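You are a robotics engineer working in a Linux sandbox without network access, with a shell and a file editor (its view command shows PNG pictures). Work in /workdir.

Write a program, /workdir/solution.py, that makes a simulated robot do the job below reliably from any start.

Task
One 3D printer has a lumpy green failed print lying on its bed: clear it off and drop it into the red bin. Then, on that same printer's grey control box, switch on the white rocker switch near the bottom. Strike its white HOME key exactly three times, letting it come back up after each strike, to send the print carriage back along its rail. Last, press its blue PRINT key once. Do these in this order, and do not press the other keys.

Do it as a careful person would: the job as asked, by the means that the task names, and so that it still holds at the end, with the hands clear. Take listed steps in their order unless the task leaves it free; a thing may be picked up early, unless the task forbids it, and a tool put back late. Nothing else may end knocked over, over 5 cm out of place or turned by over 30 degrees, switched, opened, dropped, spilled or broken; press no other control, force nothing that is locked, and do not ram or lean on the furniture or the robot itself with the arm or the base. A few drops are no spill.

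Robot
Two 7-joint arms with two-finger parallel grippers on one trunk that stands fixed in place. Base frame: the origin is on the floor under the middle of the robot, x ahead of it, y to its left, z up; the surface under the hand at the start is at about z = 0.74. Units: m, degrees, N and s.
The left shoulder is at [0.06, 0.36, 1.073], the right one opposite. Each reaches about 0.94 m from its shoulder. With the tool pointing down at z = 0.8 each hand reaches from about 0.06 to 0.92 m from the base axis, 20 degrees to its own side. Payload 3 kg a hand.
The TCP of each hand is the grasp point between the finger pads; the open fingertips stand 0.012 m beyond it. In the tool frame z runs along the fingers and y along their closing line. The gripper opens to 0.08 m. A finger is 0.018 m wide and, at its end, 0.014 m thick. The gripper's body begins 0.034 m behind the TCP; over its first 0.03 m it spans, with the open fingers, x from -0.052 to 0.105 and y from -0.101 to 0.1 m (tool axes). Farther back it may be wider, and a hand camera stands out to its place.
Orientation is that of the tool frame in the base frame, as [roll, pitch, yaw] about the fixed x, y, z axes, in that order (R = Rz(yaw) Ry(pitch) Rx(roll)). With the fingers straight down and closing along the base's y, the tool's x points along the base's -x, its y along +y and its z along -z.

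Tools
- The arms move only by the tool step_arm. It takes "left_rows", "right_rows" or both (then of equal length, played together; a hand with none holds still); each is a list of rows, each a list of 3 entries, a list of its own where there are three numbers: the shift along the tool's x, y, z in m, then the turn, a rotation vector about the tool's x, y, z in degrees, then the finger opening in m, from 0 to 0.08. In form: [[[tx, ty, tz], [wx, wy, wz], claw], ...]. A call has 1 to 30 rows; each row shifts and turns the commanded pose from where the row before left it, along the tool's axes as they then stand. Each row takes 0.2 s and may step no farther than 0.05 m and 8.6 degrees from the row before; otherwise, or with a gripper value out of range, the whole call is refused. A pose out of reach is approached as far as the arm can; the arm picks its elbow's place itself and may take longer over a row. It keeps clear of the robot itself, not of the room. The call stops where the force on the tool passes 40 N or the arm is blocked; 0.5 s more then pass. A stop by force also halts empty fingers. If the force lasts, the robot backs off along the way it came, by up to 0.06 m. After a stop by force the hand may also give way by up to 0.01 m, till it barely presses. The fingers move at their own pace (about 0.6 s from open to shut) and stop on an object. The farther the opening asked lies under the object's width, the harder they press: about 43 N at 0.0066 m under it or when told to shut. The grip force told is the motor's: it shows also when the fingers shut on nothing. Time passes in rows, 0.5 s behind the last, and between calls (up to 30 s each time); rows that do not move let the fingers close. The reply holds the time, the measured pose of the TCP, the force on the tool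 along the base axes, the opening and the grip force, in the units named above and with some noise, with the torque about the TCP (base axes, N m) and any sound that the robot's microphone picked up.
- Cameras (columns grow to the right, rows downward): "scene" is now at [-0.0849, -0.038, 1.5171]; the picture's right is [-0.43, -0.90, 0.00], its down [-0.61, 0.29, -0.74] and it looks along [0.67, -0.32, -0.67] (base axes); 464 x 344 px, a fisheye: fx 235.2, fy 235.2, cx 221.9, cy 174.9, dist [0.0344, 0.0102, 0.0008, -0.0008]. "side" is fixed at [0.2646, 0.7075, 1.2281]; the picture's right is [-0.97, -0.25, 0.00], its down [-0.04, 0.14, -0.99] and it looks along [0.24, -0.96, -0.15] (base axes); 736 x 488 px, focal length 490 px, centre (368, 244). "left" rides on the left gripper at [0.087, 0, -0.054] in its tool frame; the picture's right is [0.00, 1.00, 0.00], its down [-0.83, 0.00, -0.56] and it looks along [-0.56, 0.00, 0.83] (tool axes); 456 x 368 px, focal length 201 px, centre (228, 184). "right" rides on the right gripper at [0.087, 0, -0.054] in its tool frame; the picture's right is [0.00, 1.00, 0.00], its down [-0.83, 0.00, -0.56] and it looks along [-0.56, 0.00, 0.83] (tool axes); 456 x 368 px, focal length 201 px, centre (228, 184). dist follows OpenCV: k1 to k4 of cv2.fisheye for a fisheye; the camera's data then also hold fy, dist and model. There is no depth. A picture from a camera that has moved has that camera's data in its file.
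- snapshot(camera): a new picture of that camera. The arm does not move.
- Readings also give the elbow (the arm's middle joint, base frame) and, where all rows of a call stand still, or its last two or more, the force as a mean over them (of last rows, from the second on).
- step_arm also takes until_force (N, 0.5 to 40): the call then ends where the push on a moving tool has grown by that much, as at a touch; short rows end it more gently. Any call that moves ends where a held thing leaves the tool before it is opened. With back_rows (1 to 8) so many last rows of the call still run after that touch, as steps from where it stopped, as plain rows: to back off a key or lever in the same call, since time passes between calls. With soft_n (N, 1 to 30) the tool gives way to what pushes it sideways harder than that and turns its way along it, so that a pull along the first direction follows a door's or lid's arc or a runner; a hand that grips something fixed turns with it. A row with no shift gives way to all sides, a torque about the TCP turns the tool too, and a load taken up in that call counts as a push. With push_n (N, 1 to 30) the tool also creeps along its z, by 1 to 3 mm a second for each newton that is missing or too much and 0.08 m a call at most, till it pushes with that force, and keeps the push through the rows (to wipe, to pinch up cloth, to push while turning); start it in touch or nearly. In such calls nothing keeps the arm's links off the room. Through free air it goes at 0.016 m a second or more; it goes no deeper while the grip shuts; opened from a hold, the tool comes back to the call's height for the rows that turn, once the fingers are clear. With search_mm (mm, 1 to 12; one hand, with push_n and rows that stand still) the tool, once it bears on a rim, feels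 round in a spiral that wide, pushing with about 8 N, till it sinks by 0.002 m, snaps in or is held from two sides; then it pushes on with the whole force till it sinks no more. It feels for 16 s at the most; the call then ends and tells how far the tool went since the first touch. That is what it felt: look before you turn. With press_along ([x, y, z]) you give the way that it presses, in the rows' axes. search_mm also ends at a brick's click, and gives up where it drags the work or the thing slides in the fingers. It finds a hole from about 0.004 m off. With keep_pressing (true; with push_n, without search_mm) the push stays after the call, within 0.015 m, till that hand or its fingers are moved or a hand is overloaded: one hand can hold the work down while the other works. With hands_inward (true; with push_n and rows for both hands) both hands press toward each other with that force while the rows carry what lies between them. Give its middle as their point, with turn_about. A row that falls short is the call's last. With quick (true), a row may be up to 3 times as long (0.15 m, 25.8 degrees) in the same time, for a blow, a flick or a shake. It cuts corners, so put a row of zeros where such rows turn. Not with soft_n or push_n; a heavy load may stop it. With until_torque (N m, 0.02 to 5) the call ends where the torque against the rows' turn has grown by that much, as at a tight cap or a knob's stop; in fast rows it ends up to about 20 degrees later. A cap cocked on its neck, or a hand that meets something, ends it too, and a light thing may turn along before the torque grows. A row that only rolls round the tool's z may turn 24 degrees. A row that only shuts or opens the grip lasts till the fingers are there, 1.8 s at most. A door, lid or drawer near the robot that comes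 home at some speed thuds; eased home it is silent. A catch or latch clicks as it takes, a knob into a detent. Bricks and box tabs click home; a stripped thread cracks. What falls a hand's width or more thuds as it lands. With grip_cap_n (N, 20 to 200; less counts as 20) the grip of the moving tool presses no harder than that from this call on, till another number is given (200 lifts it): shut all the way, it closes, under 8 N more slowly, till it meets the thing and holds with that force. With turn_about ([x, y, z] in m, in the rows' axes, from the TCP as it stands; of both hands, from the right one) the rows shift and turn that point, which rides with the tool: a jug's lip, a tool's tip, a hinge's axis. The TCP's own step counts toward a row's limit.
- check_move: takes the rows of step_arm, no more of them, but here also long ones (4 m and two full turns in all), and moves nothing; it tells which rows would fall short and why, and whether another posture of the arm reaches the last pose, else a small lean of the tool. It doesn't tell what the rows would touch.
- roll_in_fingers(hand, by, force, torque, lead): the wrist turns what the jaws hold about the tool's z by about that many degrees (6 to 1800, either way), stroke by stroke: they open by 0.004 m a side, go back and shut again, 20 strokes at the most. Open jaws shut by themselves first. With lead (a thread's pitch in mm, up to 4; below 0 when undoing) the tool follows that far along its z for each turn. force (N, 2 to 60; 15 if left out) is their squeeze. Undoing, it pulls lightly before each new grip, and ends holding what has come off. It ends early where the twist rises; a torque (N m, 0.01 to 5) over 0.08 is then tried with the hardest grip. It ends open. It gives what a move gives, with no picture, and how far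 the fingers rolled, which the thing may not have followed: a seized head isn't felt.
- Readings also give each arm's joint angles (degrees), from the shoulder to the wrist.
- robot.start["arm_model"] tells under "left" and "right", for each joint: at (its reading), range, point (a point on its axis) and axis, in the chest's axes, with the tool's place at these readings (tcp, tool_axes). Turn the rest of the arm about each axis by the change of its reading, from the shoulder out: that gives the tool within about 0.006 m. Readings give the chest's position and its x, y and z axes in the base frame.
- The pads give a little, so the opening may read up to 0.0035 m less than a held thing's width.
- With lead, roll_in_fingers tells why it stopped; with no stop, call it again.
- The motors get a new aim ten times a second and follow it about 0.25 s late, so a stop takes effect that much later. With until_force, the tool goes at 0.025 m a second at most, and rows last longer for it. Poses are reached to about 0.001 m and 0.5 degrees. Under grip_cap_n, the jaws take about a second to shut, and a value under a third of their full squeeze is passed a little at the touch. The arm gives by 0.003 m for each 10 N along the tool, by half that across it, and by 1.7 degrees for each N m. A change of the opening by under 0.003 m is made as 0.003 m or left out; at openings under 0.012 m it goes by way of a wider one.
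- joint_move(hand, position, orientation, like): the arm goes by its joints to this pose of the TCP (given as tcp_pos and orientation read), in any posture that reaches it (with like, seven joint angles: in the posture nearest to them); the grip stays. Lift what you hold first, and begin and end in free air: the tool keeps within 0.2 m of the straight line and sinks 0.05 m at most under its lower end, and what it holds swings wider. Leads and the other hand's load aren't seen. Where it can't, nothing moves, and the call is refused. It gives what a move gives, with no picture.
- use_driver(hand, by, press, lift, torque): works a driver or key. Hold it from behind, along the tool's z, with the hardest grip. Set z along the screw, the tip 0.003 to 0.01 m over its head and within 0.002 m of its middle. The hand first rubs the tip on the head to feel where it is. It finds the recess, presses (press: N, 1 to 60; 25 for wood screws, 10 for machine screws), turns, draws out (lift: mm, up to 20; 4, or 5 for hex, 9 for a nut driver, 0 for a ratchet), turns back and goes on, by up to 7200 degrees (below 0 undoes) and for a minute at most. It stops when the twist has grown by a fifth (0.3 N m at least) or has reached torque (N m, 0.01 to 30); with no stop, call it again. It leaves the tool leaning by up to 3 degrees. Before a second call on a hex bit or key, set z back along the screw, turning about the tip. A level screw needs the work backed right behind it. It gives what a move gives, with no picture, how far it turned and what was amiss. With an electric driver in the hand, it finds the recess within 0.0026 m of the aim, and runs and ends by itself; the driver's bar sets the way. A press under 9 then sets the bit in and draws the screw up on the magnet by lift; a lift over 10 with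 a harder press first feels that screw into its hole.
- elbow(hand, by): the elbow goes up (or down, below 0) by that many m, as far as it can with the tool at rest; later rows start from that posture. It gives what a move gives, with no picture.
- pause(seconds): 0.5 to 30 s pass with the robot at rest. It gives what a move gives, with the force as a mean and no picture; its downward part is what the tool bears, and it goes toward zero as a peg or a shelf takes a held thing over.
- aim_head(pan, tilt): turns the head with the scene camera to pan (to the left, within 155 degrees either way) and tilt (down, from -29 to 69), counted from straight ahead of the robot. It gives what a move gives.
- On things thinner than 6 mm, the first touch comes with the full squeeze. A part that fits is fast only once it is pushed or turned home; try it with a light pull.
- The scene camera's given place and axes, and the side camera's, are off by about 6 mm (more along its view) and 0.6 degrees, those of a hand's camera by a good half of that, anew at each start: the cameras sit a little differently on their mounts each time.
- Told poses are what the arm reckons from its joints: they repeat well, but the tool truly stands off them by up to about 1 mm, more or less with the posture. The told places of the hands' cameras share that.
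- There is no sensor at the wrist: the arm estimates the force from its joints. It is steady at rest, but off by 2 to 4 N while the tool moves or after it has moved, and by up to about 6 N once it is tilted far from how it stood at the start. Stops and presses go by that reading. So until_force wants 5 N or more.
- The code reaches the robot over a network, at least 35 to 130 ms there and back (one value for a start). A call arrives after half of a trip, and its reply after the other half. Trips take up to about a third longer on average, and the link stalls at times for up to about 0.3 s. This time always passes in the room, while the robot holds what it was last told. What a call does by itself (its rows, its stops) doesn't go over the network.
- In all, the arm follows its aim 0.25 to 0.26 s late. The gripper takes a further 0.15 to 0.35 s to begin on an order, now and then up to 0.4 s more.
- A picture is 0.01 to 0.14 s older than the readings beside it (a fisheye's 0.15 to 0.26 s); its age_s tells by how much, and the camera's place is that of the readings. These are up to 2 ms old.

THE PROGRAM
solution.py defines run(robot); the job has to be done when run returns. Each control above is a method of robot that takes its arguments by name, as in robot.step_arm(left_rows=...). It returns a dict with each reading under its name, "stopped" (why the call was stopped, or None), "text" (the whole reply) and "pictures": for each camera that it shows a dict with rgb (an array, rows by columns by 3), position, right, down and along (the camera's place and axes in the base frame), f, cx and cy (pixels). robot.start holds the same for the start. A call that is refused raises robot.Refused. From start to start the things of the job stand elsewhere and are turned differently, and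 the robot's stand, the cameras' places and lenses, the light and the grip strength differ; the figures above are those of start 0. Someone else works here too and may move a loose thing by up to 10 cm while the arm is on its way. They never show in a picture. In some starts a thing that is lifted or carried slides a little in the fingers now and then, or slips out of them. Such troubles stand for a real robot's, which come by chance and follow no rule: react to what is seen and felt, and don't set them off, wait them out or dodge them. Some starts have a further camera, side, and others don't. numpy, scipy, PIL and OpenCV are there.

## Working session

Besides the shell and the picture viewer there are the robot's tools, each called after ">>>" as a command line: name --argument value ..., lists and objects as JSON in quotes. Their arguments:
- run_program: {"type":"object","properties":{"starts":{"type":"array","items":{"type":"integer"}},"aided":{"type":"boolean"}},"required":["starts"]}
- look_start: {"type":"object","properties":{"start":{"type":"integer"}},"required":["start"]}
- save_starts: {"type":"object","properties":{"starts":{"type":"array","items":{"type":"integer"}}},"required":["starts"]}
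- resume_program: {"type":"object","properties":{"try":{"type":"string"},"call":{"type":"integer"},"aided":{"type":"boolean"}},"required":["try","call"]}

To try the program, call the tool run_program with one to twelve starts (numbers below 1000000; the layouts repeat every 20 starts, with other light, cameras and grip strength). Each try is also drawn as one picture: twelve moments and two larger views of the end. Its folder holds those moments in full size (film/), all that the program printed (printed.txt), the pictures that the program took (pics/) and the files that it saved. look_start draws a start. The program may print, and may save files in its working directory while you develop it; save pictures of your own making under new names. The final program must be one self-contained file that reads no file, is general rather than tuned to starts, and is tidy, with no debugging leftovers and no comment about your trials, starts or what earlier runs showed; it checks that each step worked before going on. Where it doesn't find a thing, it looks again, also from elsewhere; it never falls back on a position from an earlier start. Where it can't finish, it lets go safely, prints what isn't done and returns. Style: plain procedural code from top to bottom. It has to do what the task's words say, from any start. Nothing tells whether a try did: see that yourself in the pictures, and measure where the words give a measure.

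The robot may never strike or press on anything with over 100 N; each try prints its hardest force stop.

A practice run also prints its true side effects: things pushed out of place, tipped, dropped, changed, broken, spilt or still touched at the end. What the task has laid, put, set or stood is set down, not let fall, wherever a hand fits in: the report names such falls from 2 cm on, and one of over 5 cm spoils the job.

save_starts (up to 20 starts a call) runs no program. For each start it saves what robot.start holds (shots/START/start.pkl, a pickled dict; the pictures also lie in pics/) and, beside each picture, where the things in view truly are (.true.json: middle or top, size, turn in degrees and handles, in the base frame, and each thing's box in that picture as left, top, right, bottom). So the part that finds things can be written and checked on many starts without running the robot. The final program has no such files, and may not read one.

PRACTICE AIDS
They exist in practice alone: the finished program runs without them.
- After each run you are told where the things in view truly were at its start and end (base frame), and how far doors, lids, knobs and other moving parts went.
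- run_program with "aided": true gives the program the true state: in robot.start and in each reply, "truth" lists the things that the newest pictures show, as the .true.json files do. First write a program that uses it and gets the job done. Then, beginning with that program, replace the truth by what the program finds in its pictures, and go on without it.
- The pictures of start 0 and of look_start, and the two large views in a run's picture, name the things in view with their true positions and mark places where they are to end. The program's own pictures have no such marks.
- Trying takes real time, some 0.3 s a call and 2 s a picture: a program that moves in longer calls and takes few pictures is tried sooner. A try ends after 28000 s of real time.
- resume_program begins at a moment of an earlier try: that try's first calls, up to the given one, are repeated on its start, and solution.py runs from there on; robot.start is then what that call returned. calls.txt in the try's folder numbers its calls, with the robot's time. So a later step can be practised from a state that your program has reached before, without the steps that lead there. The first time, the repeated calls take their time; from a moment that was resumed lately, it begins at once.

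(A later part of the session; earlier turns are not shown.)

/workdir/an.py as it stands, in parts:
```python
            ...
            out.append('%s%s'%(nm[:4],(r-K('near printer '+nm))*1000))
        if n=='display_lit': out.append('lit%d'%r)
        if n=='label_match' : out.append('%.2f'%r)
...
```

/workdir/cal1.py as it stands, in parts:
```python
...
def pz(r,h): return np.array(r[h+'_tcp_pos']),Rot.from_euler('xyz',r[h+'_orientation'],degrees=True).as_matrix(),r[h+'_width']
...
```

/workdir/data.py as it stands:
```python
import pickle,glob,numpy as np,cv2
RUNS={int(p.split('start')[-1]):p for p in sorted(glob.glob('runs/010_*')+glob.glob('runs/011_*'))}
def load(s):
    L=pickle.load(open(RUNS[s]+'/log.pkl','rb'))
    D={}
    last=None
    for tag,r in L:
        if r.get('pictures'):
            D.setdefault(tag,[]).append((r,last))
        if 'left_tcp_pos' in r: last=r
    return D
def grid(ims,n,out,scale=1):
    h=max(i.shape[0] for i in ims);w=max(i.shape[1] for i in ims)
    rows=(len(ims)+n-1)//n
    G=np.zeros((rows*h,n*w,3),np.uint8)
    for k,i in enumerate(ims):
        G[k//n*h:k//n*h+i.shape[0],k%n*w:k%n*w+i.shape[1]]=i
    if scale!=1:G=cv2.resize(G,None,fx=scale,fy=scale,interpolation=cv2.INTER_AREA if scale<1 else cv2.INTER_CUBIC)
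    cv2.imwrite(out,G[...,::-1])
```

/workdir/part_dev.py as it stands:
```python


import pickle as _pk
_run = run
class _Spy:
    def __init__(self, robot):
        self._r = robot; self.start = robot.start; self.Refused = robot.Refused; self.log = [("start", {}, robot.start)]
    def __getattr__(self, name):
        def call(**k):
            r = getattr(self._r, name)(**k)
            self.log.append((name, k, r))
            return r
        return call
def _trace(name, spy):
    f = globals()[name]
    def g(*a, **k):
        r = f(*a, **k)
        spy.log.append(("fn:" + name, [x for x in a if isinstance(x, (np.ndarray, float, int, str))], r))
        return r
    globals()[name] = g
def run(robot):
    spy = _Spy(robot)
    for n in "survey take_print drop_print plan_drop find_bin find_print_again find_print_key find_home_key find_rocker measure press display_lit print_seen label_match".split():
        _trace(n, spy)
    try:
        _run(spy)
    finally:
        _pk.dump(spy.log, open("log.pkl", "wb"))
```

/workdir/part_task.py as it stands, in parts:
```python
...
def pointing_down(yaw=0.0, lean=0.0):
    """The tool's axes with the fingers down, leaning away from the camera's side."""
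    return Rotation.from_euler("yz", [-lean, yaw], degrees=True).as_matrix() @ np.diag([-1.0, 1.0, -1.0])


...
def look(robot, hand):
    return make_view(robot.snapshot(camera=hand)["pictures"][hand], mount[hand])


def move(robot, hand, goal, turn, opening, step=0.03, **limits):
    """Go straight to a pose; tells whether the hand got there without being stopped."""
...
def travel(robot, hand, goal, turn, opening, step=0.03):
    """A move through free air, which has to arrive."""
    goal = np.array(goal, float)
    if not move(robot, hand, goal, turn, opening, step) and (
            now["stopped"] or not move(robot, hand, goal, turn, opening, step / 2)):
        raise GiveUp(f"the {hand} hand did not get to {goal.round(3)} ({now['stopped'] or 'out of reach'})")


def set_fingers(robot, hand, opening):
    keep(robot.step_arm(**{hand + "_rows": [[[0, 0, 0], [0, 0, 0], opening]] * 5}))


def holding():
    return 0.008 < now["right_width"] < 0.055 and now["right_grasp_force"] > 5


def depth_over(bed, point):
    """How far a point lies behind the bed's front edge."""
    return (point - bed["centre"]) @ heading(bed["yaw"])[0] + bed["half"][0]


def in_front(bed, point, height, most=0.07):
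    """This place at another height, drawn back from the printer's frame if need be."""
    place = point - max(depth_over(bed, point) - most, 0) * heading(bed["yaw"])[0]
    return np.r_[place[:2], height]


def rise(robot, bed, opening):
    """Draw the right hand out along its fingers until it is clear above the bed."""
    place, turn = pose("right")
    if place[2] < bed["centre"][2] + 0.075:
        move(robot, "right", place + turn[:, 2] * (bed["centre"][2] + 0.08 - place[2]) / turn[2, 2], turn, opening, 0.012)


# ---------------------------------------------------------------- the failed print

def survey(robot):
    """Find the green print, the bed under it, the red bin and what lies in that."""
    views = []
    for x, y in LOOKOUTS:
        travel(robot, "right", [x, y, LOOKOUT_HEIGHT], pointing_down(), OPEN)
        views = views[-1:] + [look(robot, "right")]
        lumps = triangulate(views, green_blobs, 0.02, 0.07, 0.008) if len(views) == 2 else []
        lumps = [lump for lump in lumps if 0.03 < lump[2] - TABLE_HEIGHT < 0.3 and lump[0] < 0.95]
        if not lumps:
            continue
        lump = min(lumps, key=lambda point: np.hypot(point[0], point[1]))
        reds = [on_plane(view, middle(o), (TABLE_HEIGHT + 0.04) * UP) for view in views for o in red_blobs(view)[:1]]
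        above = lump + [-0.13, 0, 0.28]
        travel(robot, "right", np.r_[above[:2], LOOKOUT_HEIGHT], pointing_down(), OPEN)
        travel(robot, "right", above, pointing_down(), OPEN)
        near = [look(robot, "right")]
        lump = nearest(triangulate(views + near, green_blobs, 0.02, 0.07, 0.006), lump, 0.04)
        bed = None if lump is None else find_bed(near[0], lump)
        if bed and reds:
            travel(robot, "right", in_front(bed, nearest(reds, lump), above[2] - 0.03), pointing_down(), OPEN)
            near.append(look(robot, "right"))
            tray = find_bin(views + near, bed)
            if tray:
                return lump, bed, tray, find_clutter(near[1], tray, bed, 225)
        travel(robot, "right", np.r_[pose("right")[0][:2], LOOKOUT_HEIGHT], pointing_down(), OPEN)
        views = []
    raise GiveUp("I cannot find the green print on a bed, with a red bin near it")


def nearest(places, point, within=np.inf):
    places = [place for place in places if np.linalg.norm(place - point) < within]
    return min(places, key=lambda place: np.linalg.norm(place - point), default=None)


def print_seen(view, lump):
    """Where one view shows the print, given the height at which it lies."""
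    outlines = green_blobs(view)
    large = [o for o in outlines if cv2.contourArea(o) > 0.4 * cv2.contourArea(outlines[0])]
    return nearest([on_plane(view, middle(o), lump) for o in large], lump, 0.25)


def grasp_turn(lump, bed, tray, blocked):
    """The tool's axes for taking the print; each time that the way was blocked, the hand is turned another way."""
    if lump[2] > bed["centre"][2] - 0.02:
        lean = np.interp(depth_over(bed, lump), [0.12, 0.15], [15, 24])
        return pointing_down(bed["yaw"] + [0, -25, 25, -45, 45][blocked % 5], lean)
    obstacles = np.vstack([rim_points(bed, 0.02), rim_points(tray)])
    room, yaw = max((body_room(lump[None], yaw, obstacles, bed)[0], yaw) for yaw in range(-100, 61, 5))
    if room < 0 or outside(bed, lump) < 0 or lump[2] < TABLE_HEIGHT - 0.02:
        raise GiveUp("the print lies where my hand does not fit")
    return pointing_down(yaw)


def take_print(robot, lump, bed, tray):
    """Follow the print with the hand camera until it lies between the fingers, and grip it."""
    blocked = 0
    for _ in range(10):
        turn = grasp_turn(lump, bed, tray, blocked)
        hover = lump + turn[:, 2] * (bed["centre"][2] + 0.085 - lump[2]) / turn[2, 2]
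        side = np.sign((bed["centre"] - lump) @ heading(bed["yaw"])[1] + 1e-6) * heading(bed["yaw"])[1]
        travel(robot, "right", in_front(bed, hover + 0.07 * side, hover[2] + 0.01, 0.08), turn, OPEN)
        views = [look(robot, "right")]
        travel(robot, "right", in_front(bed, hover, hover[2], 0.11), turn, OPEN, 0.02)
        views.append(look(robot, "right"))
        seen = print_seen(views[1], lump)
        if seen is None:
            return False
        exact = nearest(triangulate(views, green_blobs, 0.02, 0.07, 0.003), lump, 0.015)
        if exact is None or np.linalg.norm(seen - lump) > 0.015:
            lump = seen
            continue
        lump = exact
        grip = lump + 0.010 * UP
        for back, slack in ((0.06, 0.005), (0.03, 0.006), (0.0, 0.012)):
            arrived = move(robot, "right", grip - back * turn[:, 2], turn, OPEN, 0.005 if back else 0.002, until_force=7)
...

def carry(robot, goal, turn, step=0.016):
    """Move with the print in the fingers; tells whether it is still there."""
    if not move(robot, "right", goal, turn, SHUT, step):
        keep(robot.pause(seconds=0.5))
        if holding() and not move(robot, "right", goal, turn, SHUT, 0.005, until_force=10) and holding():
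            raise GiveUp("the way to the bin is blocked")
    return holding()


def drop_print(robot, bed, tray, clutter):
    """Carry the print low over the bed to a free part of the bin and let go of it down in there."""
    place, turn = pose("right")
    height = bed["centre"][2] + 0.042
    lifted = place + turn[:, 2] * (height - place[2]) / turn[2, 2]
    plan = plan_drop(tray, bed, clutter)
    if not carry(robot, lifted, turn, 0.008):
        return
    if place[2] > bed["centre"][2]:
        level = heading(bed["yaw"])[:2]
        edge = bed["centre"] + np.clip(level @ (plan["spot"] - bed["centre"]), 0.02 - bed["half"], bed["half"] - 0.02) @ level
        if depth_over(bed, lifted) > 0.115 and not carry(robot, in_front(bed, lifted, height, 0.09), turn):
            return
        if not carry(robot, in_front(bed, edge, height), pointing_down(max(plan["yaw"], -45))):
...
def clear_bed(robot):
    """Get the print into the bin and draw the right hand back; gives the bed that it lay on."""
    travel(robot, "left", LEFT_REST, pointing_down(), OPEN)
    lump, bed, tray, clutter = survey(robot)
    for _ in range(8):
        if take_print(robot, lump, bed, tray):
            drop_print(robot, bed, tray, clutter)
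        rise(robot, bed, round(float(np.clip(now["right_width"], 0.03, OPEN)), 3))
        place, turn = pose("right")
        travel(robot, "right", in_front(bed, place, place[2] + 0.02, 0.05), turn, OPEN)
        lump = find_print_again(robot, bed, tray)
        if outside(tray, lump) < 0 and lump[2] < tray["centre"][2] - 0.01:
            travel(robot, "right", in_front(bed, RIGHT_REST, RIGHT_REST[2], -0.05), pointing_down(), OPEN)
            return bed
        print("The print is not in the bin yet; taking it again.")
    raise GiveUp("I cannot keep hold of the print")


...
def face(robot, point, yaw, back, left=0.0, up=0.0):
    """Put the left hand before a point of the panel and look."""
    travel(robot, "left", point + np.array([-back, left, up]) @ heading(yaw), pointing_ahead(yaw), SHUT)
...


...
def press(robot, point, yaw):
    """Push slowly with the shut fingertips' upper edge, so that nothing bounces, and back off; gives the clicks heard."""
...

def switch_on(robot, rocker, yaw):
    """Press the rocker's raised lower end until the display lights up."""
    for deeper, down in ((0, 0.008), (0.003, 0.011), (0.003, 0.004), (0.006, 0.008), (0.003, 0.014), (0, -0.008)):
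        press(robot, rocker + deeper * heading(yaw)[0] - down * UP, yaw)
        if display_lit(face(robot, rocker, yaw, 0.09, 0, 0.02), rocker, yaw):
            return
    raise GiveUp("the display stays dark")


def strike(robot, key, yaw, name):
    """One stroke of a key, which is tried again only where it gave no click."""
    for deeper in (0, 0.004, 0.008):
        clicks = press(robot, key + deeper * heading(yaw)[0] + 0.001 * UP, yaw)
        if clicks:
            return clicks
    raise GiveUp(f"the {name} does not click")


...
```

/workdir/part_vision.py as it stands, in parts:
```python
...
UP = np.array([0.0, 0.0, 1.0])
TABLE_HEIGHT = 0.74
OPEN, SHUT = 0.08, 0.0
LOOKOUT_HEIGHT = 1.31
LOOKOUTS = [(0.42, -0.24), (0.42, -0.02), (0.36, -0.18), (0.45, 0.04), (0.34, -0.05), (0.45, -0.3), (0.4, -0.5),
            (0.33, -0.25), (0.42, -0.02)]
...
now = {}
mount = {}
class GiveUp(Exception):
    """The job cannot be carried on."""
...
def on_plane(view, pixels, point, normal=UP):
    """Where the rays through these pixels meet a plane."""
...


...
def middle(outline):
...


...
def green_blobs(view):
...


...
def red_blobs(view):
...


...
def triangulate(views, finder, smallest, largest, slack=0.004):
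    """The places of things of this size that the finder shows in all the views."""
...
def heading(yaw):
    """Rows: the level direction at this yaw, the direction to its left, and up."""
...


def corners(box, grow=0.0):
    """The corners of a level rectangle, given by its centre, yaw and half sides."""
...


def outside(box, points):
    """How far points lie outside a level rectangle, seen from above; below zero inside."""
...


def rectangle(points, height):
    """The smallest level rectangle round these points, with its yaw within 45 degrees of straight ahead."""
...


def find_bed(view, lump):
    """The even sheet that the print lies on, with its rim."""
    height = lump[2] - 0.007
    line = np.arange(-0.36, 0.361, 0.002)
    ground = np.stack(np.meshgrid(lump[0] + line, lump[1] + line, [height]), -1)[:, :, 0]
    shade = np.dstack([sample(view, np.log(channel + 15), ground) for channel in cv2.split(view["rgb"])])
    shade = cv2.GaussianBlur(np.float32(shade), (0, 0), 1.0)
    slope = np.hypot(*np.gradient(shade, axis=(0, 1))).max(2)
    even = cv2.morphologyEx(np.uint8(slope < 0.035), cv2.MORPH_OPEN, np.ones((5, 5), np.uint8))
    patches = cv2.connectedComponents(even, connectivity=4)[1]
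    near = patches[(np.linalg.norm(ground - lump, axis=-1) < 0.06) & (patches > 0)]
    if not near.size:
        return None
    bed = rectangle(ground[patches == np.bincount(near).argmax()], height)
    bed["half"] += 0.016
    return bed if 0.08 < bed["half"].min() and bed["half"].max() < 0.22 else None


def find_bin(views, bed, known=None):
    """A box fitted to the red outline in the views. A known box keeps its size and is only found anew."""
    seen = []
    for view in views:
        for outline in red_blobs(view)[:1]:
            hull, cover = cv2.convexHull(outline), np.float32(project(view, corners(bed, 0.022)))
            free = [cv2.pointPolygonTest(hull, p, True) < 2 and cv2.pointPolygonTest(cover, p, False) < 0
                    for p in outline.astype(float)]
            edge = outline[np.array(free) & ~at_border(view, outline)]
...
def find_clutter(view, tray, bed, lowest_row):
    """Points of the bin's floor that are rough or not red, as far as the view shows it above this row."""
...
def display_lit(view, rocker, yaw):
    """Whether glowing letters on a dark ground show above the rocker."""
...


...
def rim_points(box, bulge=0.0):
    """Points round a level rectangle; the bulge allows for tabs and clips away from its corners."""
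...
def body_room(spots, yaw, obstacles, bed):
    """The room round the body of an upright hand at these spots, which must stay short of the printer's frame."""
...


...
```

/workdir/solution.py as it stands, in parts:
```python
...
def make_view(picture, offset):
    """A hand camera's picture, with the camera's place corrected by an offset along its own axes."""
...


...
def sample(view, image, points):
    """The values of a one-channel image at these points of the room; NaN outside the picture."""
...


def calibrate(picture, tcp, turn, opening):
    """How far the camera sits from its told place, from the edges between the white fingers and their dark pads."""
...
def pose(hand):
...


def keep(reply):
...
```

View /workdir/v/a.png

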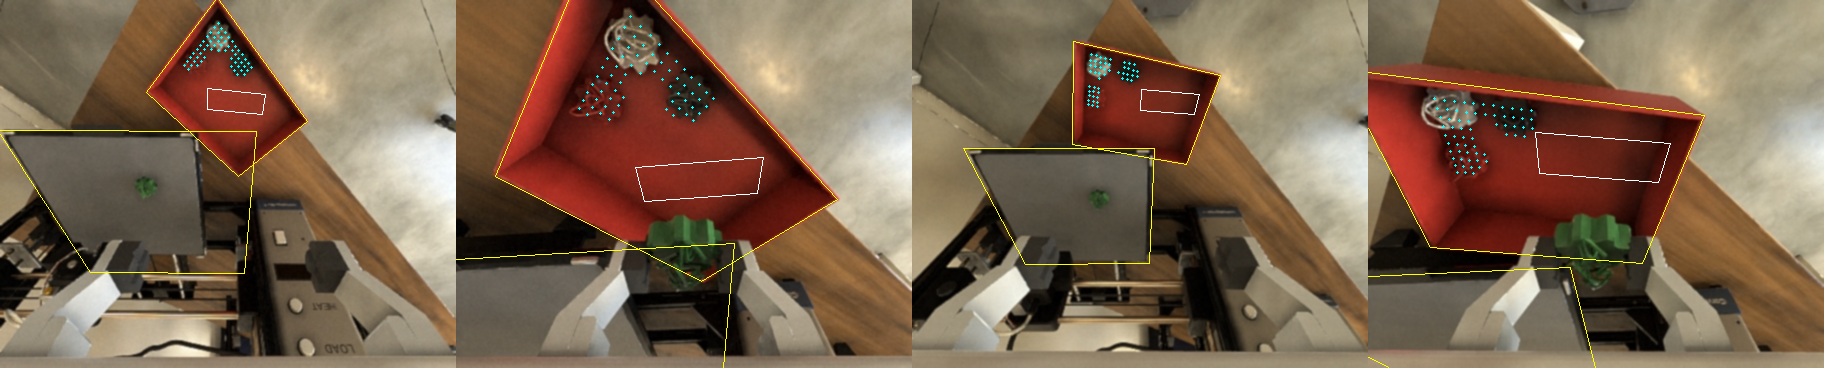

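```bash
cd /workdir && cat > t6.py <<'E'
import pickle,sys,glob
from data import *
import solution as V
from solution import *
L=pickle.load(open('runs/012_start11/log.pkl','rb'))
st=L[0][2];V.keep(st)
off=V.calibrate(st['pictures']['right'],*V.pose('right'),0.08)
views=[]
for n,k,r in L:
    if n=='snapshot' and 'right' in r['pictures']: views.append(V.make_view(r['pictures']['right'],off))
    if n=='fn:survey': lump,bed,tray,cl=r;break
ims=[]
for view in views[-2:]:
    height = lump[2] - 0.007
    line = np.arange(-0.36, 0.361, 0.002)
    ground = np.stack(np.meshgrid(lump[0] + line, lump[1] + line, [height]), -1)[:, :, 0]
    shade = np.dstack([sample(view, np.log(channel + 15), ground) for channel in cv2.split(view["rgb"])])
    ims.append(np.uint8(np.nan_to_num(np.exp(shade)-15)))
    shade = cv2.GaussianBlur(np.float32(shade), (0, 0), 1.0)
    slope = np.hypot(*np.gradient(shade, axis=(0, 1))).max(2)
    even = cv2.morphologyEx(np.uint8(slope < 0.035), cv2.MORPH_OPEN, np.ones((5, 5), np.uint8))
    patches = cv2.connectedComponents(even, connectivity=4)[1]
    ims.append(np.uint8(np.dstack([np.clip(np.nan_to_num(slope)*3000,0,255),(patches==patches[160,170])*150,even*100])))
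grid(ims,4,'v/a.png',1.25)
E
python t6.py
```

```text
(no output)
```

View /workdir/v/a.png

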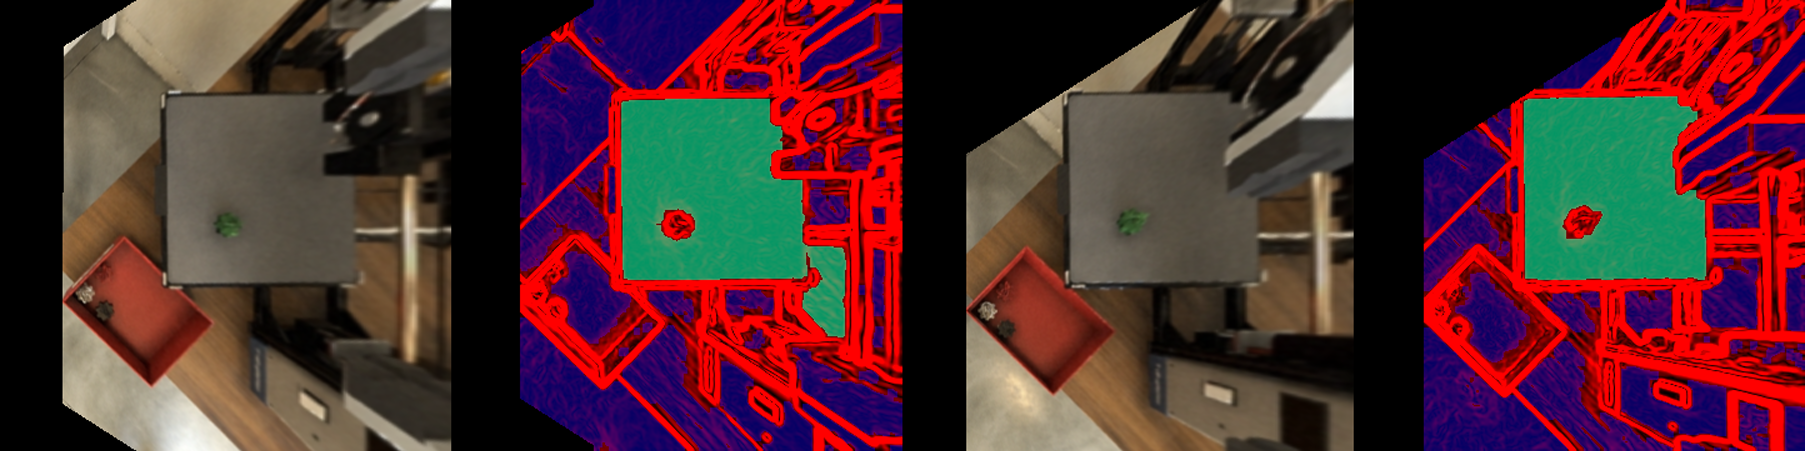

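```bash
cd /workdir && python - <<'E'
s=open('part_vision.py').read()
a=s.index('def find_bed');b=s.index('def find_bin')
s=s[:a]+'''def find_bed(views, lump):
    """The sheet of even colour that the print lies on, with its rim."""
    height = lump[2] - 0.006
    line = np.arange(-0.36, 0.361, 0.002)
    ground = np.stack(np.meshgrid(lump[0] + line, lump[1] + line, [height]), -1)[:, :, 0]
    round_print = np.linalg.norm(ground - lump, axis=-1) < 0.06
    uneven = np.full(round_print.shape, np.nan)
    for view in views:
        shade = np.dstack([sample(view, np.log(channel + 15), ground) for channel in cv2.split(view["rgb"])])
        shade = cv2.GaussianBlur(np.float32(shade), (0, 0), 1.0)
        slope = np.hypot(*np.gradient(shade, axis=(0, 1))).max(2)
        tint = shade[..., 0] - shade[..., 2]
        if np.isfinite(tint[round_print]).all():
            uneven = np.fmax(uneven, np.maximum(slope / 0.035, np.abs(tint - np.median(tint[round_print])) / 0.2))
    even = cv2.morphologyEx(np.uint8(uneven < 1), cv2.MORPH_OPEN, np.ones((9, 9), np.uint8))
    patches = cv2.connectedComponents(even, connectivity=4)[1]
    near = patches[round_print & (patches > 0)]
    if not near.size:
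        return None
    sheet = ground[patches == np.bincount(near).argmax()]
    bed = rectangle(sheet, height)
    filled = len(sheet) * 0.002 ** 2 / (2 * bed["half"] + 0.002).prod()
    bed["half"] += 0.016
    return bed if filled > 0.75 and 0.1 < bed["half"].min() and bed["half"].max() < 0.2 else None


'''+s[b:]
open('part_vision.py','w').write(s)
s=open('part_task.py').read()
a=s.index('def survey');b=s.index('def nearest')
s=s[:a]+'''def survey(robot):
    """Find the green print, the bed under it, the red bin and what lies in that."""
    views = []
    for x, y in LOOKOUTS:
        travel(robot, "right", [x, y, LOOKOUT_HEIGHT], pointing_down(), OPEN)
        views = views[-1:] + [look(robot, "right")]
        lumps = triangulate(views, green_blobs, 0.02, 0.07, 0.008) if len(views) == 2 else []
        lumps = [lump for lump in lumps if 0.03 < lump[2] - TABLE_HEIGHT < 0.3 and lump[0] < 0.95]
        reds = [on_plane(view, middle(o), (TABLE_HEIGHT + 0.04) * UP) for view in views for o in red_blobs(view)[:1]]
        if not lumps or not reds:
            continue
        lump = min(lumps, key=lambda point: np.hypot(point[0], point[1]))
        red = nearest(reds, lump)
        near = []
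        for place in (lump + [-0.13, 0, 0.28], [min(red[0], lump[0] - 0.09), red[1], lump[2] + 0.25]):
            travel(robot, "right", place, pointing_down(), OPEN)
            near.append(look(robot, "right"))
        lump = nearest(triangulate(views + near[:1], green_blobs, 0.02, 0.07, 0.006), lump, 0.04)
        bed = None if lump is None else find_bed(near, lump)
        tray = bed and find_bin(views + near, bed)
        if tray:
            return lump, bed, tray, find_clutter(near[1], tray, bed, 225)
        views = []
    raise GiveUp("I cannot find the green print on a bed, with a red bin near it")


'''+s[b:]
open('part_task.py','w').write(s)
E
cat part_vision.py part_task.py part_dev.py > solution.py
cat > t6.py <<'E'
from data import *
import solution as V
from cal1 import pz
np.set_printoptions(precision=1,suppress=True,linewidth=200)
def T(r,name): return [t for t in r['truth'] if t['name']==name][0]
for s in sorted(RUNS):
    D=load(s);st=D['start'][0][0]
    off=V.calibrate(st['pictures']['right'],*pz(st,'right'))
    W={t:V.make_view(D[t][-1][0]['pictures']['right'],off) for t in ['start','A','B']}
    g=np.array(T(st,'failed print')['centre'])
    p=V.triangulate([W['start'],W['A'],W['B']],V.green_blobs,0.02,0.07)[0]
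    bed=V.find_bed([W['A'],W['B']],p)
    print(s,(V.corners(bed)[3]-g)*1000,bed['half']*2000,'%.1f'%bed['yaw'],end=' | ')
for d in glob.glob('runs/012*'):
    L=pickle.load(open(d+'/log.pkl','rb'))
    st=L[0][2];off=V.calibrate(st['pictures']['right'],*pz(st,'right'));views=[]
    for n,k,r in L:
        if n=='snapshot' and 'right' in r['pictures']: views.append(V.make_view(r['pictures']['right'],off))
        if n=='fn:survey': break
    bed=V.find_bed(views[-2:],r[0]);print((V.corners(bed)[3]-T(st,'failed print')['centre'])*1000,bed['half']*2000)
E
python t6.py
```

```text
0 [-100.   103.8  -11.4] [317.8 317.1] -1.0 | 1 [-100.5  101.6  -10.3] [313.  314.3] -0.8 | 2 [-105.1   99.    -8.8] [310. 310.] 0.0 | 3 [-99.  103.9 -12. ] [317.8 317.4] -0.6 | 4 [-102.3  100.5  -10.3] [316. 314.] 0.0 | 5 [-101.7   99.6  -11.4] [316. 316.] 0.0 | 6 [-102.9  100.   -10.4] [314. 314.] 0.0 | 7 [-103.7  102.   -10.5] [314. 312.] 0.0 | 8 [-103.2   99.9  -11.2] [314. 314.] 0.0 | 9 [-102.8  100.7   -9.1] [312.1 312.5] -0.6 | 10 [-103.8   98.1   -9. ] [310. 310.] 0.0 | 11 [-99.7 103.5 -12. ] [317.3 318.4] -0.6 | 12 [-104.1  101.   -10.7] [314. 314.] 0.0 | 13 [-99.  103.6 -14.3] [321.1 319.9] -0.6 | 14 [-104.   101.4  -10.9] [316. 312.] 0.0 | 15 [-100.1  102.8  -12.8] [316.7 317.7] -0.7 | [-100.2  102.4  -14.1] [320. 320.]
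[-100.7  102.9  -13.1] [316.4 317.1]
[-102.7  103.9  -12.7] [318. 316.]
```

```bash
cd /workdir && cat > probe.py <<'E'


def run(robot):
    keep(robot.start)
    for hand in ("left", "right"):
        mount[hand] = calibrate(robot.start["pictures"][hand], *pose(hand), now[hand + "_width"])
    p0 = np.array([t for t in robot.start["truth"] if t["name"] == "failed print"][0]["centre"]) - [0, 0, 0.005]
    bed = clear_bed(robot)
    f = open("rep.txt", "w")
    for dx, dy in [(0.05,-0.085),(0.07,-0.07),(0.09,-0.04),(0.10,0),(0.08,0.05),(0.05,0.08)]:
        for yaw, lean in ((0,24),(0,15),(-25,24),(25,24)):
            lump = p0 + [dx, dy, 0]
            turn = pointing_down(yaw, lean)
            hover = lump + turn[:, 2] * (bed["centre"][2] + 0.085 - lump[2]) / turn[2, 2]
            safe = in_front(bed, hover, hover[2], 0.09)
            travel(robot, "right", safe, turn, OPEN)
            grip = lump + 0.010 * UP
            for back in (0.06, 0.0):
                ok = move(robot, "right", grip - back * turn[:, 2], turn, OPEN, 0.003, until_force=7)
                if not ok: break
            print(dx, dy, yaw, lean, ok, back, np.round((pose("right")[0] - grip) * 1000), now["right_contact_force"], file=f, flush=True)
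            if not ok: look(robot, "right")
            if back == 0: rise(robot, bed, OPEN)
            move(robot, "right", safe, turn, OPEN, 0.01)
E
cat part_vision.py part_task.py probe.py > solution.py
```

```text
(no output)
```

>>> run_program --starts '[1]' --aided true

```text
start 1: the program ran to its end; ended at 386 s after 159 calls; force stops 0; side effects: none; picture: runs/013_start1/film.png
truly, at the start (base frame, m): failed print middle [0.604, -0.129, 0.848], turned -45.0 degrees; failed bin middle [0.492, -0.011, 0.77], turned -45.0 degrees; near printer power switch middle [0.701, 0.123, 0.875], turned to -7.0 degrees (shut -7.0, open 7.0); near printer home button middle [0.703, 0.119, 1.1], slid to -0.0 (shut 0.0, open 0.003); near printer print button middle [0.703, 0.119, 1.15], slid to -0.0 (shut 0.0, open 0.003); printed knob middle [0.801, 0.15, 1.224], turned -70.0 degrees; near printer load button middle [0.703, 0.119, 1.05], slid to -0.0 (shut 0.0, open 0.003); near printer heat button middle [0.703, 0.119, 1.0], slid to -0.0 (shut 0.0, open 0.003)
truly, at the end (base frame, m): failed print middle [0.488, 0.06, 0.755], turned -100.0 degrees; failed bin middle [0.492, -0.011, 0.77], turned -45.0 degrees; near printer power switch middle [0.701, 0.123, 0.875], turned to -7.0 degrees (shut -7.0, open 7.0); near printer home button middle [0.703, 0.119, 1.1], slid to -0.0 (shut 0.0, open 0.003); near printer print button middle [0.703, 0.119, 1.15], slid to -0.0 (shut 0.0, open 0.003); build sheet middle [0.65, -0.186, 0.835], turned -91.0 degrees; near printer bed middle [0.659, -0.186, 0.825], slid to -0.0 (shut -0.01, open 0.2); near printer gantry middle [0.778, -0.188, 0.945], slid to -0.0001 (shut 0.0, open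 0.2); near printer heat button middle [0.703, 0.119, 1.0], slid to -0.0 (shut 0.0, open 0.003); failed print middle [0.436, -0.071, 0.755], turned -42.0 degrees; failed print middle [0.437, 0.003, 0.755], turned -38.0 degrees; near printer print head middle [0.754, -0.248, 0.933], slid to 0.203 (shut 0.0, open 0.3); near printer load button middle [0.703, 0.119, 1.05], slid to -0.0 (shut 0.0, open 0.003); failed print middle [0.398, -0.033, 0.755], turned -48.0 degrees; near printer cable loom middle [0.892, -0.119, 1.005]; near printer guide tube middle [0.814, -0.297, 1.101]
truly, parts that move: near printer power switch turns from -7 (shut) to 7 (open) degrees: -7 at the start, -7 to -7 on the way, -7 at the end; near printer home button slides from 0 (shut) to 3 (open) mm: -0 at the start, -0 to -0 on the way, -0 at the end; near printer print button slides from 0 (shut) to 3 (open) mm: -0 at the start, -0 to -0 on the way, -0 at the end; near printer load button slides from 0 (shut) to 3 (open) mm: -0 at the start, -0 to -0 on the way, -0 at the end; near printer heat button slides from 0 (shut) to 3 (open) mm: -0 at the start, -0 to -0 on the way, -0 at the end; near printer bed slides from -10 (shut) to 200 (open) mm: -0 at the start, -0 to -0 on the way, -0 at the end; near printer gantry slides from 0 (shut) to 200 (open) mm: -0 at the start, -0.1 to -0 on the way, -0.1 at the end; near printer print head slides from 0 (shut) to 300 (open) mm: 200 at the start, 199.9 to 203 on the way, 203 at the end
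```

```bash
cd /workdir && cat runs/013_start1/rep.txt; cat part_vision.py part_task.py part_dev.py > solution.py
```

```text
0.05 -0.085 0 24 True 0.0 [1. 0. 1.] [-0.1, -0.4, -0.4]
0.05 -0.085 0 15 True 0.0 [-0.  1.  1.] [0.4, -0.9, -0.2]
0.05 -0.085 -25 24 True 0.0 [-0. -1.  1.] [0.7, 0.0, 1.1]
0.05 -0.085 25 24 True 0.0 [ 0.  0. -0.] [0.4, 0.3, -0.6]
0.07 -0.07 0 24 True 0.0 [-0. -0.  0.] [-0.9, -1.1, -0.2]
0.07 -0.07 0 15 False 0.0 [-3.  1.  3.] [-2.6, -0.8, -1.0]
0.07 -0.07 -25 24 True 0.0 [0. 1. 1.] [0.1, 0.2, -0.1]
0.07 -0.07 25 24 False 0.0 [-4. -2. 11.] [0.0, -0.1, 1.2]
0.09 -0.04 0 24 False 0.0 [-10.   0.  25.] [-1.4, -0.9, 1.7]
0.09 -0.04 0 15 False 0.0 [-9.  0. 33.] [-0.6, 0.7, 0.9]
0.09 -0.04 -25 24 False 0.0 [-6.  4. 15.] [-1.5, 0.8, 0.7]
0.09 -0.04 25 24 False 0.06 [-32. -12.  56.] [-0.5, -0.4, -0.7]
0.1 0 0 24 True 0.0 [-0.  0.  0.] [-0.4, -0.2, -0.7]
0.1 0 0 15 False 0.0 [-1.  0.  1.] [-1.1, 0.2, 0.7]
0.1 0 -25 24 True 0.0 [ 0.  1. -1.] [0.4, 0.5, -0.3]
0.1 0 25 24 False 0.06 [-34. -10.  57.] [-0.1, -1.4, -0.1]
0.08 0.05 0 24 True 0.0 [1. 0. 0.] [-0.2, -0.3, -0.3]
0.08 0.05 0 15 True 0.0 [0. 1. 1.] [-0.2, -0.2, -0.8]
0.08 0.05 -25 24 True 0.0 [ 0. -0.  0.] [-0.5, 0.5, 0.7]
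0.08 0.05 25 24 True 0.0 [-0.  1.  0.] [0.3, 0.0, -0.4]
0.05 0.08 0 24 True 0.0 [ 0. -0. -0.] [0.3, 0.3, -0.3]
0.05 0.08 0 15 True 0.0 [1. 0. 1.] [-0.6, -0.7, 0.5]
0.05 0.08 -25 24 True 0.0 [-1.  0.  0.] [-0.2, 0.1, 0.8]
0.05 0.08 25 24 True 0.0 [ 0. -0.  0.] [-0.8, -0.7, 0.6]
```

```bash
cd /workdir && sed -i 's/for dx, dy in \[.*\]:/for dx, dy in [(0.086,-0.04),(0.08,-0.055),(0.093,-0.022)]:/; s/for yaw, lean in (.*):/for yaw, lean in ((-15,26),(-30,26),(-42,26),(-55,26)):/' probe.py && cat part_vision.py part_task.py probe.py > solution.py
```

```text
(no output)
```

>>> run_program --starts '[1]' --aided true

```text
start 1: the program ran to its end; ended at 236 s after 96 calls; force stops 0; side effects: none; picture: runs/014_start1/film.png
truly, at the start (base frame, m): failed print middle [0.604, -0.129, 0.848], turned -45.0 degrees; failed bin middle [0.492, -0.011, 0.77], turned -45.0 degrees; near printer power switch middle [0.701, 0.123, 0.875], turned to -7.0 degrees (shut -7.0, open 7.0); near printer home button middle [0.703, 0.119, 1.1], slid to -0.0 (shut 0.0, open 0.003); near printer print button middle [0.703, 0.119, 1.15], slid to -0.0 (shut 0.0, open 0.003); printed knob middle [0.801, 0.15, 1.224], turned -70.0 degrees; near printer load button middle [0.703, 0.119, 1.05], slid to -0.0 (shut 0.0, open 0.003); near printer heat button middle [0.703, 0.119, 1.0], slid to -0.0 (shut 0.0, open 0.003)
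truly, at the end (base frame, m): failed print middle [0.493, 0.053, 0.755], turned -94.0 degrees; failed bin middle [0.492, -0.011, 0.77], turned -45.0 degrees; near printer power switch middle [0.701, 0.123, 0.875], turned to -7.0 degrees (shut -7.0, open 7.0); near printer home button middle [0.703, 0.119, 1.1], slid to -0.0 (shut 0.0, open 0.003); near printer print button middle [0.703, 0.119, 1.15], slid to -0.0 (shut 0.0, open 0.003); build sheet middle [0.65, -0.186, 0.835], turned -91.0 degrees; near printer bed middle [0.659, -0.186, 0.825], slid to 0.0 (shut -0.01, open 0.2); near printer gantry middle [0.778, -0.188, 0.945], slid to -0.0 (shut 0.0, open 0.2); near printer print head middle [0.754, -0.248, 0.933], slid to 0.2026 (shut 0.0, open 0.3); failed print middle [0.436, -0.071, 0.755], turned -42.0 degrees; failed print middle [0.437, 0.003, 0.755], turned -38.0 degrees; failed print middle [0.398, -0.033, 0.755], turned -48.0 degrees; near printer heat button middle [0.703, 0.119, 1.0], slid to -0.0 (shut 0.0, open 0.003); near printer load button middle [0.703, 0.119, 1.05], slid to -0.0 (shut 0.0, open 0.003); near printer cable loom middle [0.892, -0.119, 1.005]; near printer guide tube middle [0.814, -0.297, 1.101]
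truly, parts that move: near printer power switch turns from -7 (shut) to 7 (open) degrees: -7 at the start, -7 to -7 on the way, -7 at the end; near printer home button slides from 0 (shut) to 3 (open) mm: -0 at the start, -0 to -0 on the way, -0 at the end; near printer print button slides from 0 (shut) to 3 (open) mm: -0 at the start, -0 to -0 on the way, -0 at the end; near printer load button slides from 0 (shut) to 3 (open) mm: -0 at the start, -0 to -0 on the way, -0 at the end; near printer heat button slides from 0 (shut) to 3 (open) mm: -0 at the start, -0 to -0 on the way, -0 at the end; near printer bed slides from -10 (shut) to 200 (open) mm: -0 at the start, -0 to -0 on the way, 0 at the end; near printer gantry slides from 0 (shut) to 200 (open) mm: -0 at the start, -0 to -0 on the way, -0 at the end; near printer print head slides from 0 (shut) to 300 (open) mm: 200 at the start, 200 to 202.6 on the way, 202.6 at the end
```

```bash
cd /workdir && cat runs/014_start1/rep.txt; cat part_vision.py part_task.py part_dev.py > solution.py
```

```text
0.086 -0.04 -15 26 False 0.0 [-2.  3.  3.] [-2.5, 1.5, -1.1]
0.086 -0.04 -30 26 True 0.0 [0. 1. 1.] [-0.6, -0.7, 0.6]
0.086 -0.04 -42 26 True 0.0 [-0.  1.  0.] [-0.5, 0.0, 0.1]
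0.086 -0.04 -55 26 True 0.0 [-0.  0.  1.] [-0.7, 0.5, 0.2]
0.08 -0.055 -15 26 True 0.0 [-0.  1.  1.] [-2.8, 1.1, 1.4]
0.08 -0.055 -30 26 True 0.0 [-1.  1.  2.] [-3.8, 2.1, 2.5]
0.08 -0.055 -42 26 True 0.0 [-1.  3.  1.] [-3.3, 2.9, 0.4]
0.08 -0.055 -55 26 False 0.0 [-2.  2.  4.] [-2.9, -0.1, -1.1]
0.093 -0.022 -15 26 True 0.0 [-0. -0. -0.] [-0.8, -0.3, -1.0]
0.093 -0.022 -30 26 True 0.0 [ 0. -0.  0.] [-0.1, -0.6, 0.3]
0.093 -0.022 -42 26 True 0.0 [ 0. -0.  1.] [0.2, 0.1, 0.2]
0.093 -0.022 -55 26 True 0.0 [ 0. -1.  0.] [0.5, 0.0, 0.3]
```

```bash
cd /workdir && python - <<'E'
s=open('part_task.py').read()
a=s.index('def rise(');b=s.index('\n# ---------------------------------------------------------------- the failed print')
s=s[:a]+'''def drawn_out(place, turn, height):
    """Where the tool's axis through this place reaches that height."""
    return place + turn[:, 2] * (height - place[2]) / turn[2, 2]


def rise(robot, bed, opening):
    """Draw the right hand out along its fingers until it is above the bed, then back from the printer's frame."""
    place, turn = pose("right")
    if place[2] < bed["centre"][2] + 0.075:
        place = drawn_out(place, turn, bed["centre"][2] + 0.085)
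        move(robot, "right", place, turn, opening, 0.01)
    travel(robot, "right", in_front(bed, place, place[2] + 0.01), turn, OPEN, 0.02)

'''+s[b:]
a=s.index('def print_seen');b=s.index('def carry')
s=s[:a]+'''def print_seen(view, lump):
    """Where one view shows the print, given the height at which it lies."""
    outlines = green_blobs(view)
    large = [o for o in outlines if cv2.contourArea(o) > 0.4 * cv2.contourArea(outlines[0])]
    return nearest([on_plane(view, middle(o), lump) for o in large], lump, 0.25)


def print_stayed(view, lump):
    """Whether the line of sight to the print still runs through the place where it lay."""
    return any(np.linalg.norm(on_plane(view, middle(o), lump, view["axes"][2]) - lump) < 0.007
               for o in green_blobs(view)[:3])


def plan_grip(lump, bed, tray, blocked):
    """The tool's place and axes for taking the print; whenever the way was blocked, the hand is turned another way."""
    if lump[2] > bed["centre"][2] - 0.02:
        depth = depth_over(bed, lump)
        yaws = [-28, -5, -45, 25, 45] if depth > 0.165 else [0, -28, 25, -45, 45]
        short = np.interp(depth, [0.16, 0.18], [0, 0.004]) * heading(bed["yaw"])[0]
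        lean = np.interp(depth, [0.12, 0.15], [15, 26])
        return lump + 0.0095 * UP - short, pointing_down(bed["yaw"] + yaws[blocked % 5], lean)
    obstacles = np.vstack([rim_points(bed, 0.02), rim_points(tray)])
    room, yaw = max((body_room(lump[None], yaw, obstacles, bed)[0], yaw) for yaw in range(-100, 61, 5))
    if room < 0 or outside(bed, lump) < 0:
        raise GiveUp("the print lies where my hand does not fit")
    return lump + 0.0095 * UP, pointing_down(yaw)


def take_print(robot, lump, bed, tray):
    """Follow the print with the hand camera until it lies between the fingers, and grip it."""
    level, blocked = lump[2], 0
    for _ in range(10):
        grip, turn = plan_grip(lump, bed, tray, blocked)
        hover = drawn_out(grip, turn, bed["centre"][2] + 0.085)
        aside = heading(bed["yaw"])[1] * (0.07 if (bed["centre"] - lump) @ heading(bed["yaw"])[1] > 0 else -0.07)
        views = []
        for place, most in ((hover + aside + 0.01 * UP, 0.08), (hover, 0.10)):
            travel(robot, "right", in_front(bed, place, place[2], most), turn, OPEN, 0.025)
            views.append(look(robot, "right"))
        exact = nearest([p for p in triangulate(views, green_blobs, 0.02, 0.07, 0.003) if abs(p[2] - level) < 0.011], lump)
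        settled = exact is not None and np.linalg.norm(exact - lump) < 0.012
        lump = print_seen(views[1], np.r_[lump[:2], level]) if exact is None else exact
        if lump is None:
            return False
        if not settled:
            continue
        grip, turn = plan_grip(lump, bed, tray, blocked)
        for back in (0.06, 0.025, 0.0):
            arrived = move(robot, "right", grip - back * turn[:, 2], turn, OPEN, 0.004 if back else 0.002, until_force=7)
            if not arrived and np.linalg.norm(pose("right")[0] - grip) < 0.006:
                arrived = move(robot, "right", pose("right")[0] - 0.002 * turn[:, 2], turn, OPEN)
            if not print_stayed(look(robot, "right"), lump):
                break
            if not arrived:
                blocked += 1
                break
        else:
            set_fingers(robot, "right", SHUT)
            if holding():
                return True
            set_fingers(robot, "right", OPEN)
        rise(robot, bed, OPEN)
    return False


'''+s[b:]
s=s.replace('''    lifted = place + turn[:, 2] * (height - place[2]) / turn[2, 2]
''','''    lifted = drawn_out(place, turn, height)
''')
s=s.replace('''        place, turn = pose("right")
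        travel(robot, "right", in_front(bed, place, place[2] + 0.02, 0.05), turn, OPEN)
        lump = find''','''        lump = find''')
a=s.index('def switch_on');b=s.index('def strike')
s=s[:a]+'''def switch_on(robot, rocker, yaw):
    """Press the rocker's raised lower end until it clicks over or the display lights up."""
    for deeper, down in ((0, 0.009), (0.003, 0.012), (0.003, 0.005), (0.007, 0.009), (0.003, 0.015), (0.003, 0.002)):
        clicks = press(robot, rocker + deeper * heading(yaw)[0] - down * UP, yaw)
        if display_lit(face(robot, rocker, yaw, 0.09, 0, 0.02), rocker, yaw) or clicks:
            return
    raise GiveUp("the rocker switch does not go over")


'''+s[b:]
open('part_task.py','w').write(s)
s=open('part_dev.py').read()
s=s.replace('print_seen label_match','print_seen print_stayed label_match')
open('part_dev.py','w').write(s)
s=open('an.py').read()
s=s.replace("        if n=='display_lit'","        if n=='print_stayed' and not r: out.append('GONE')\n        if n=='survey': out.append('bed%s'%(r[1]['half']*2000))\n        if n=='display_lit'")
open('an.py','w').write(s)
E
cat part_vision.py part_task.py part_dev.py > solution.py && python -c "import solution"
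```

```text
(no output)
```

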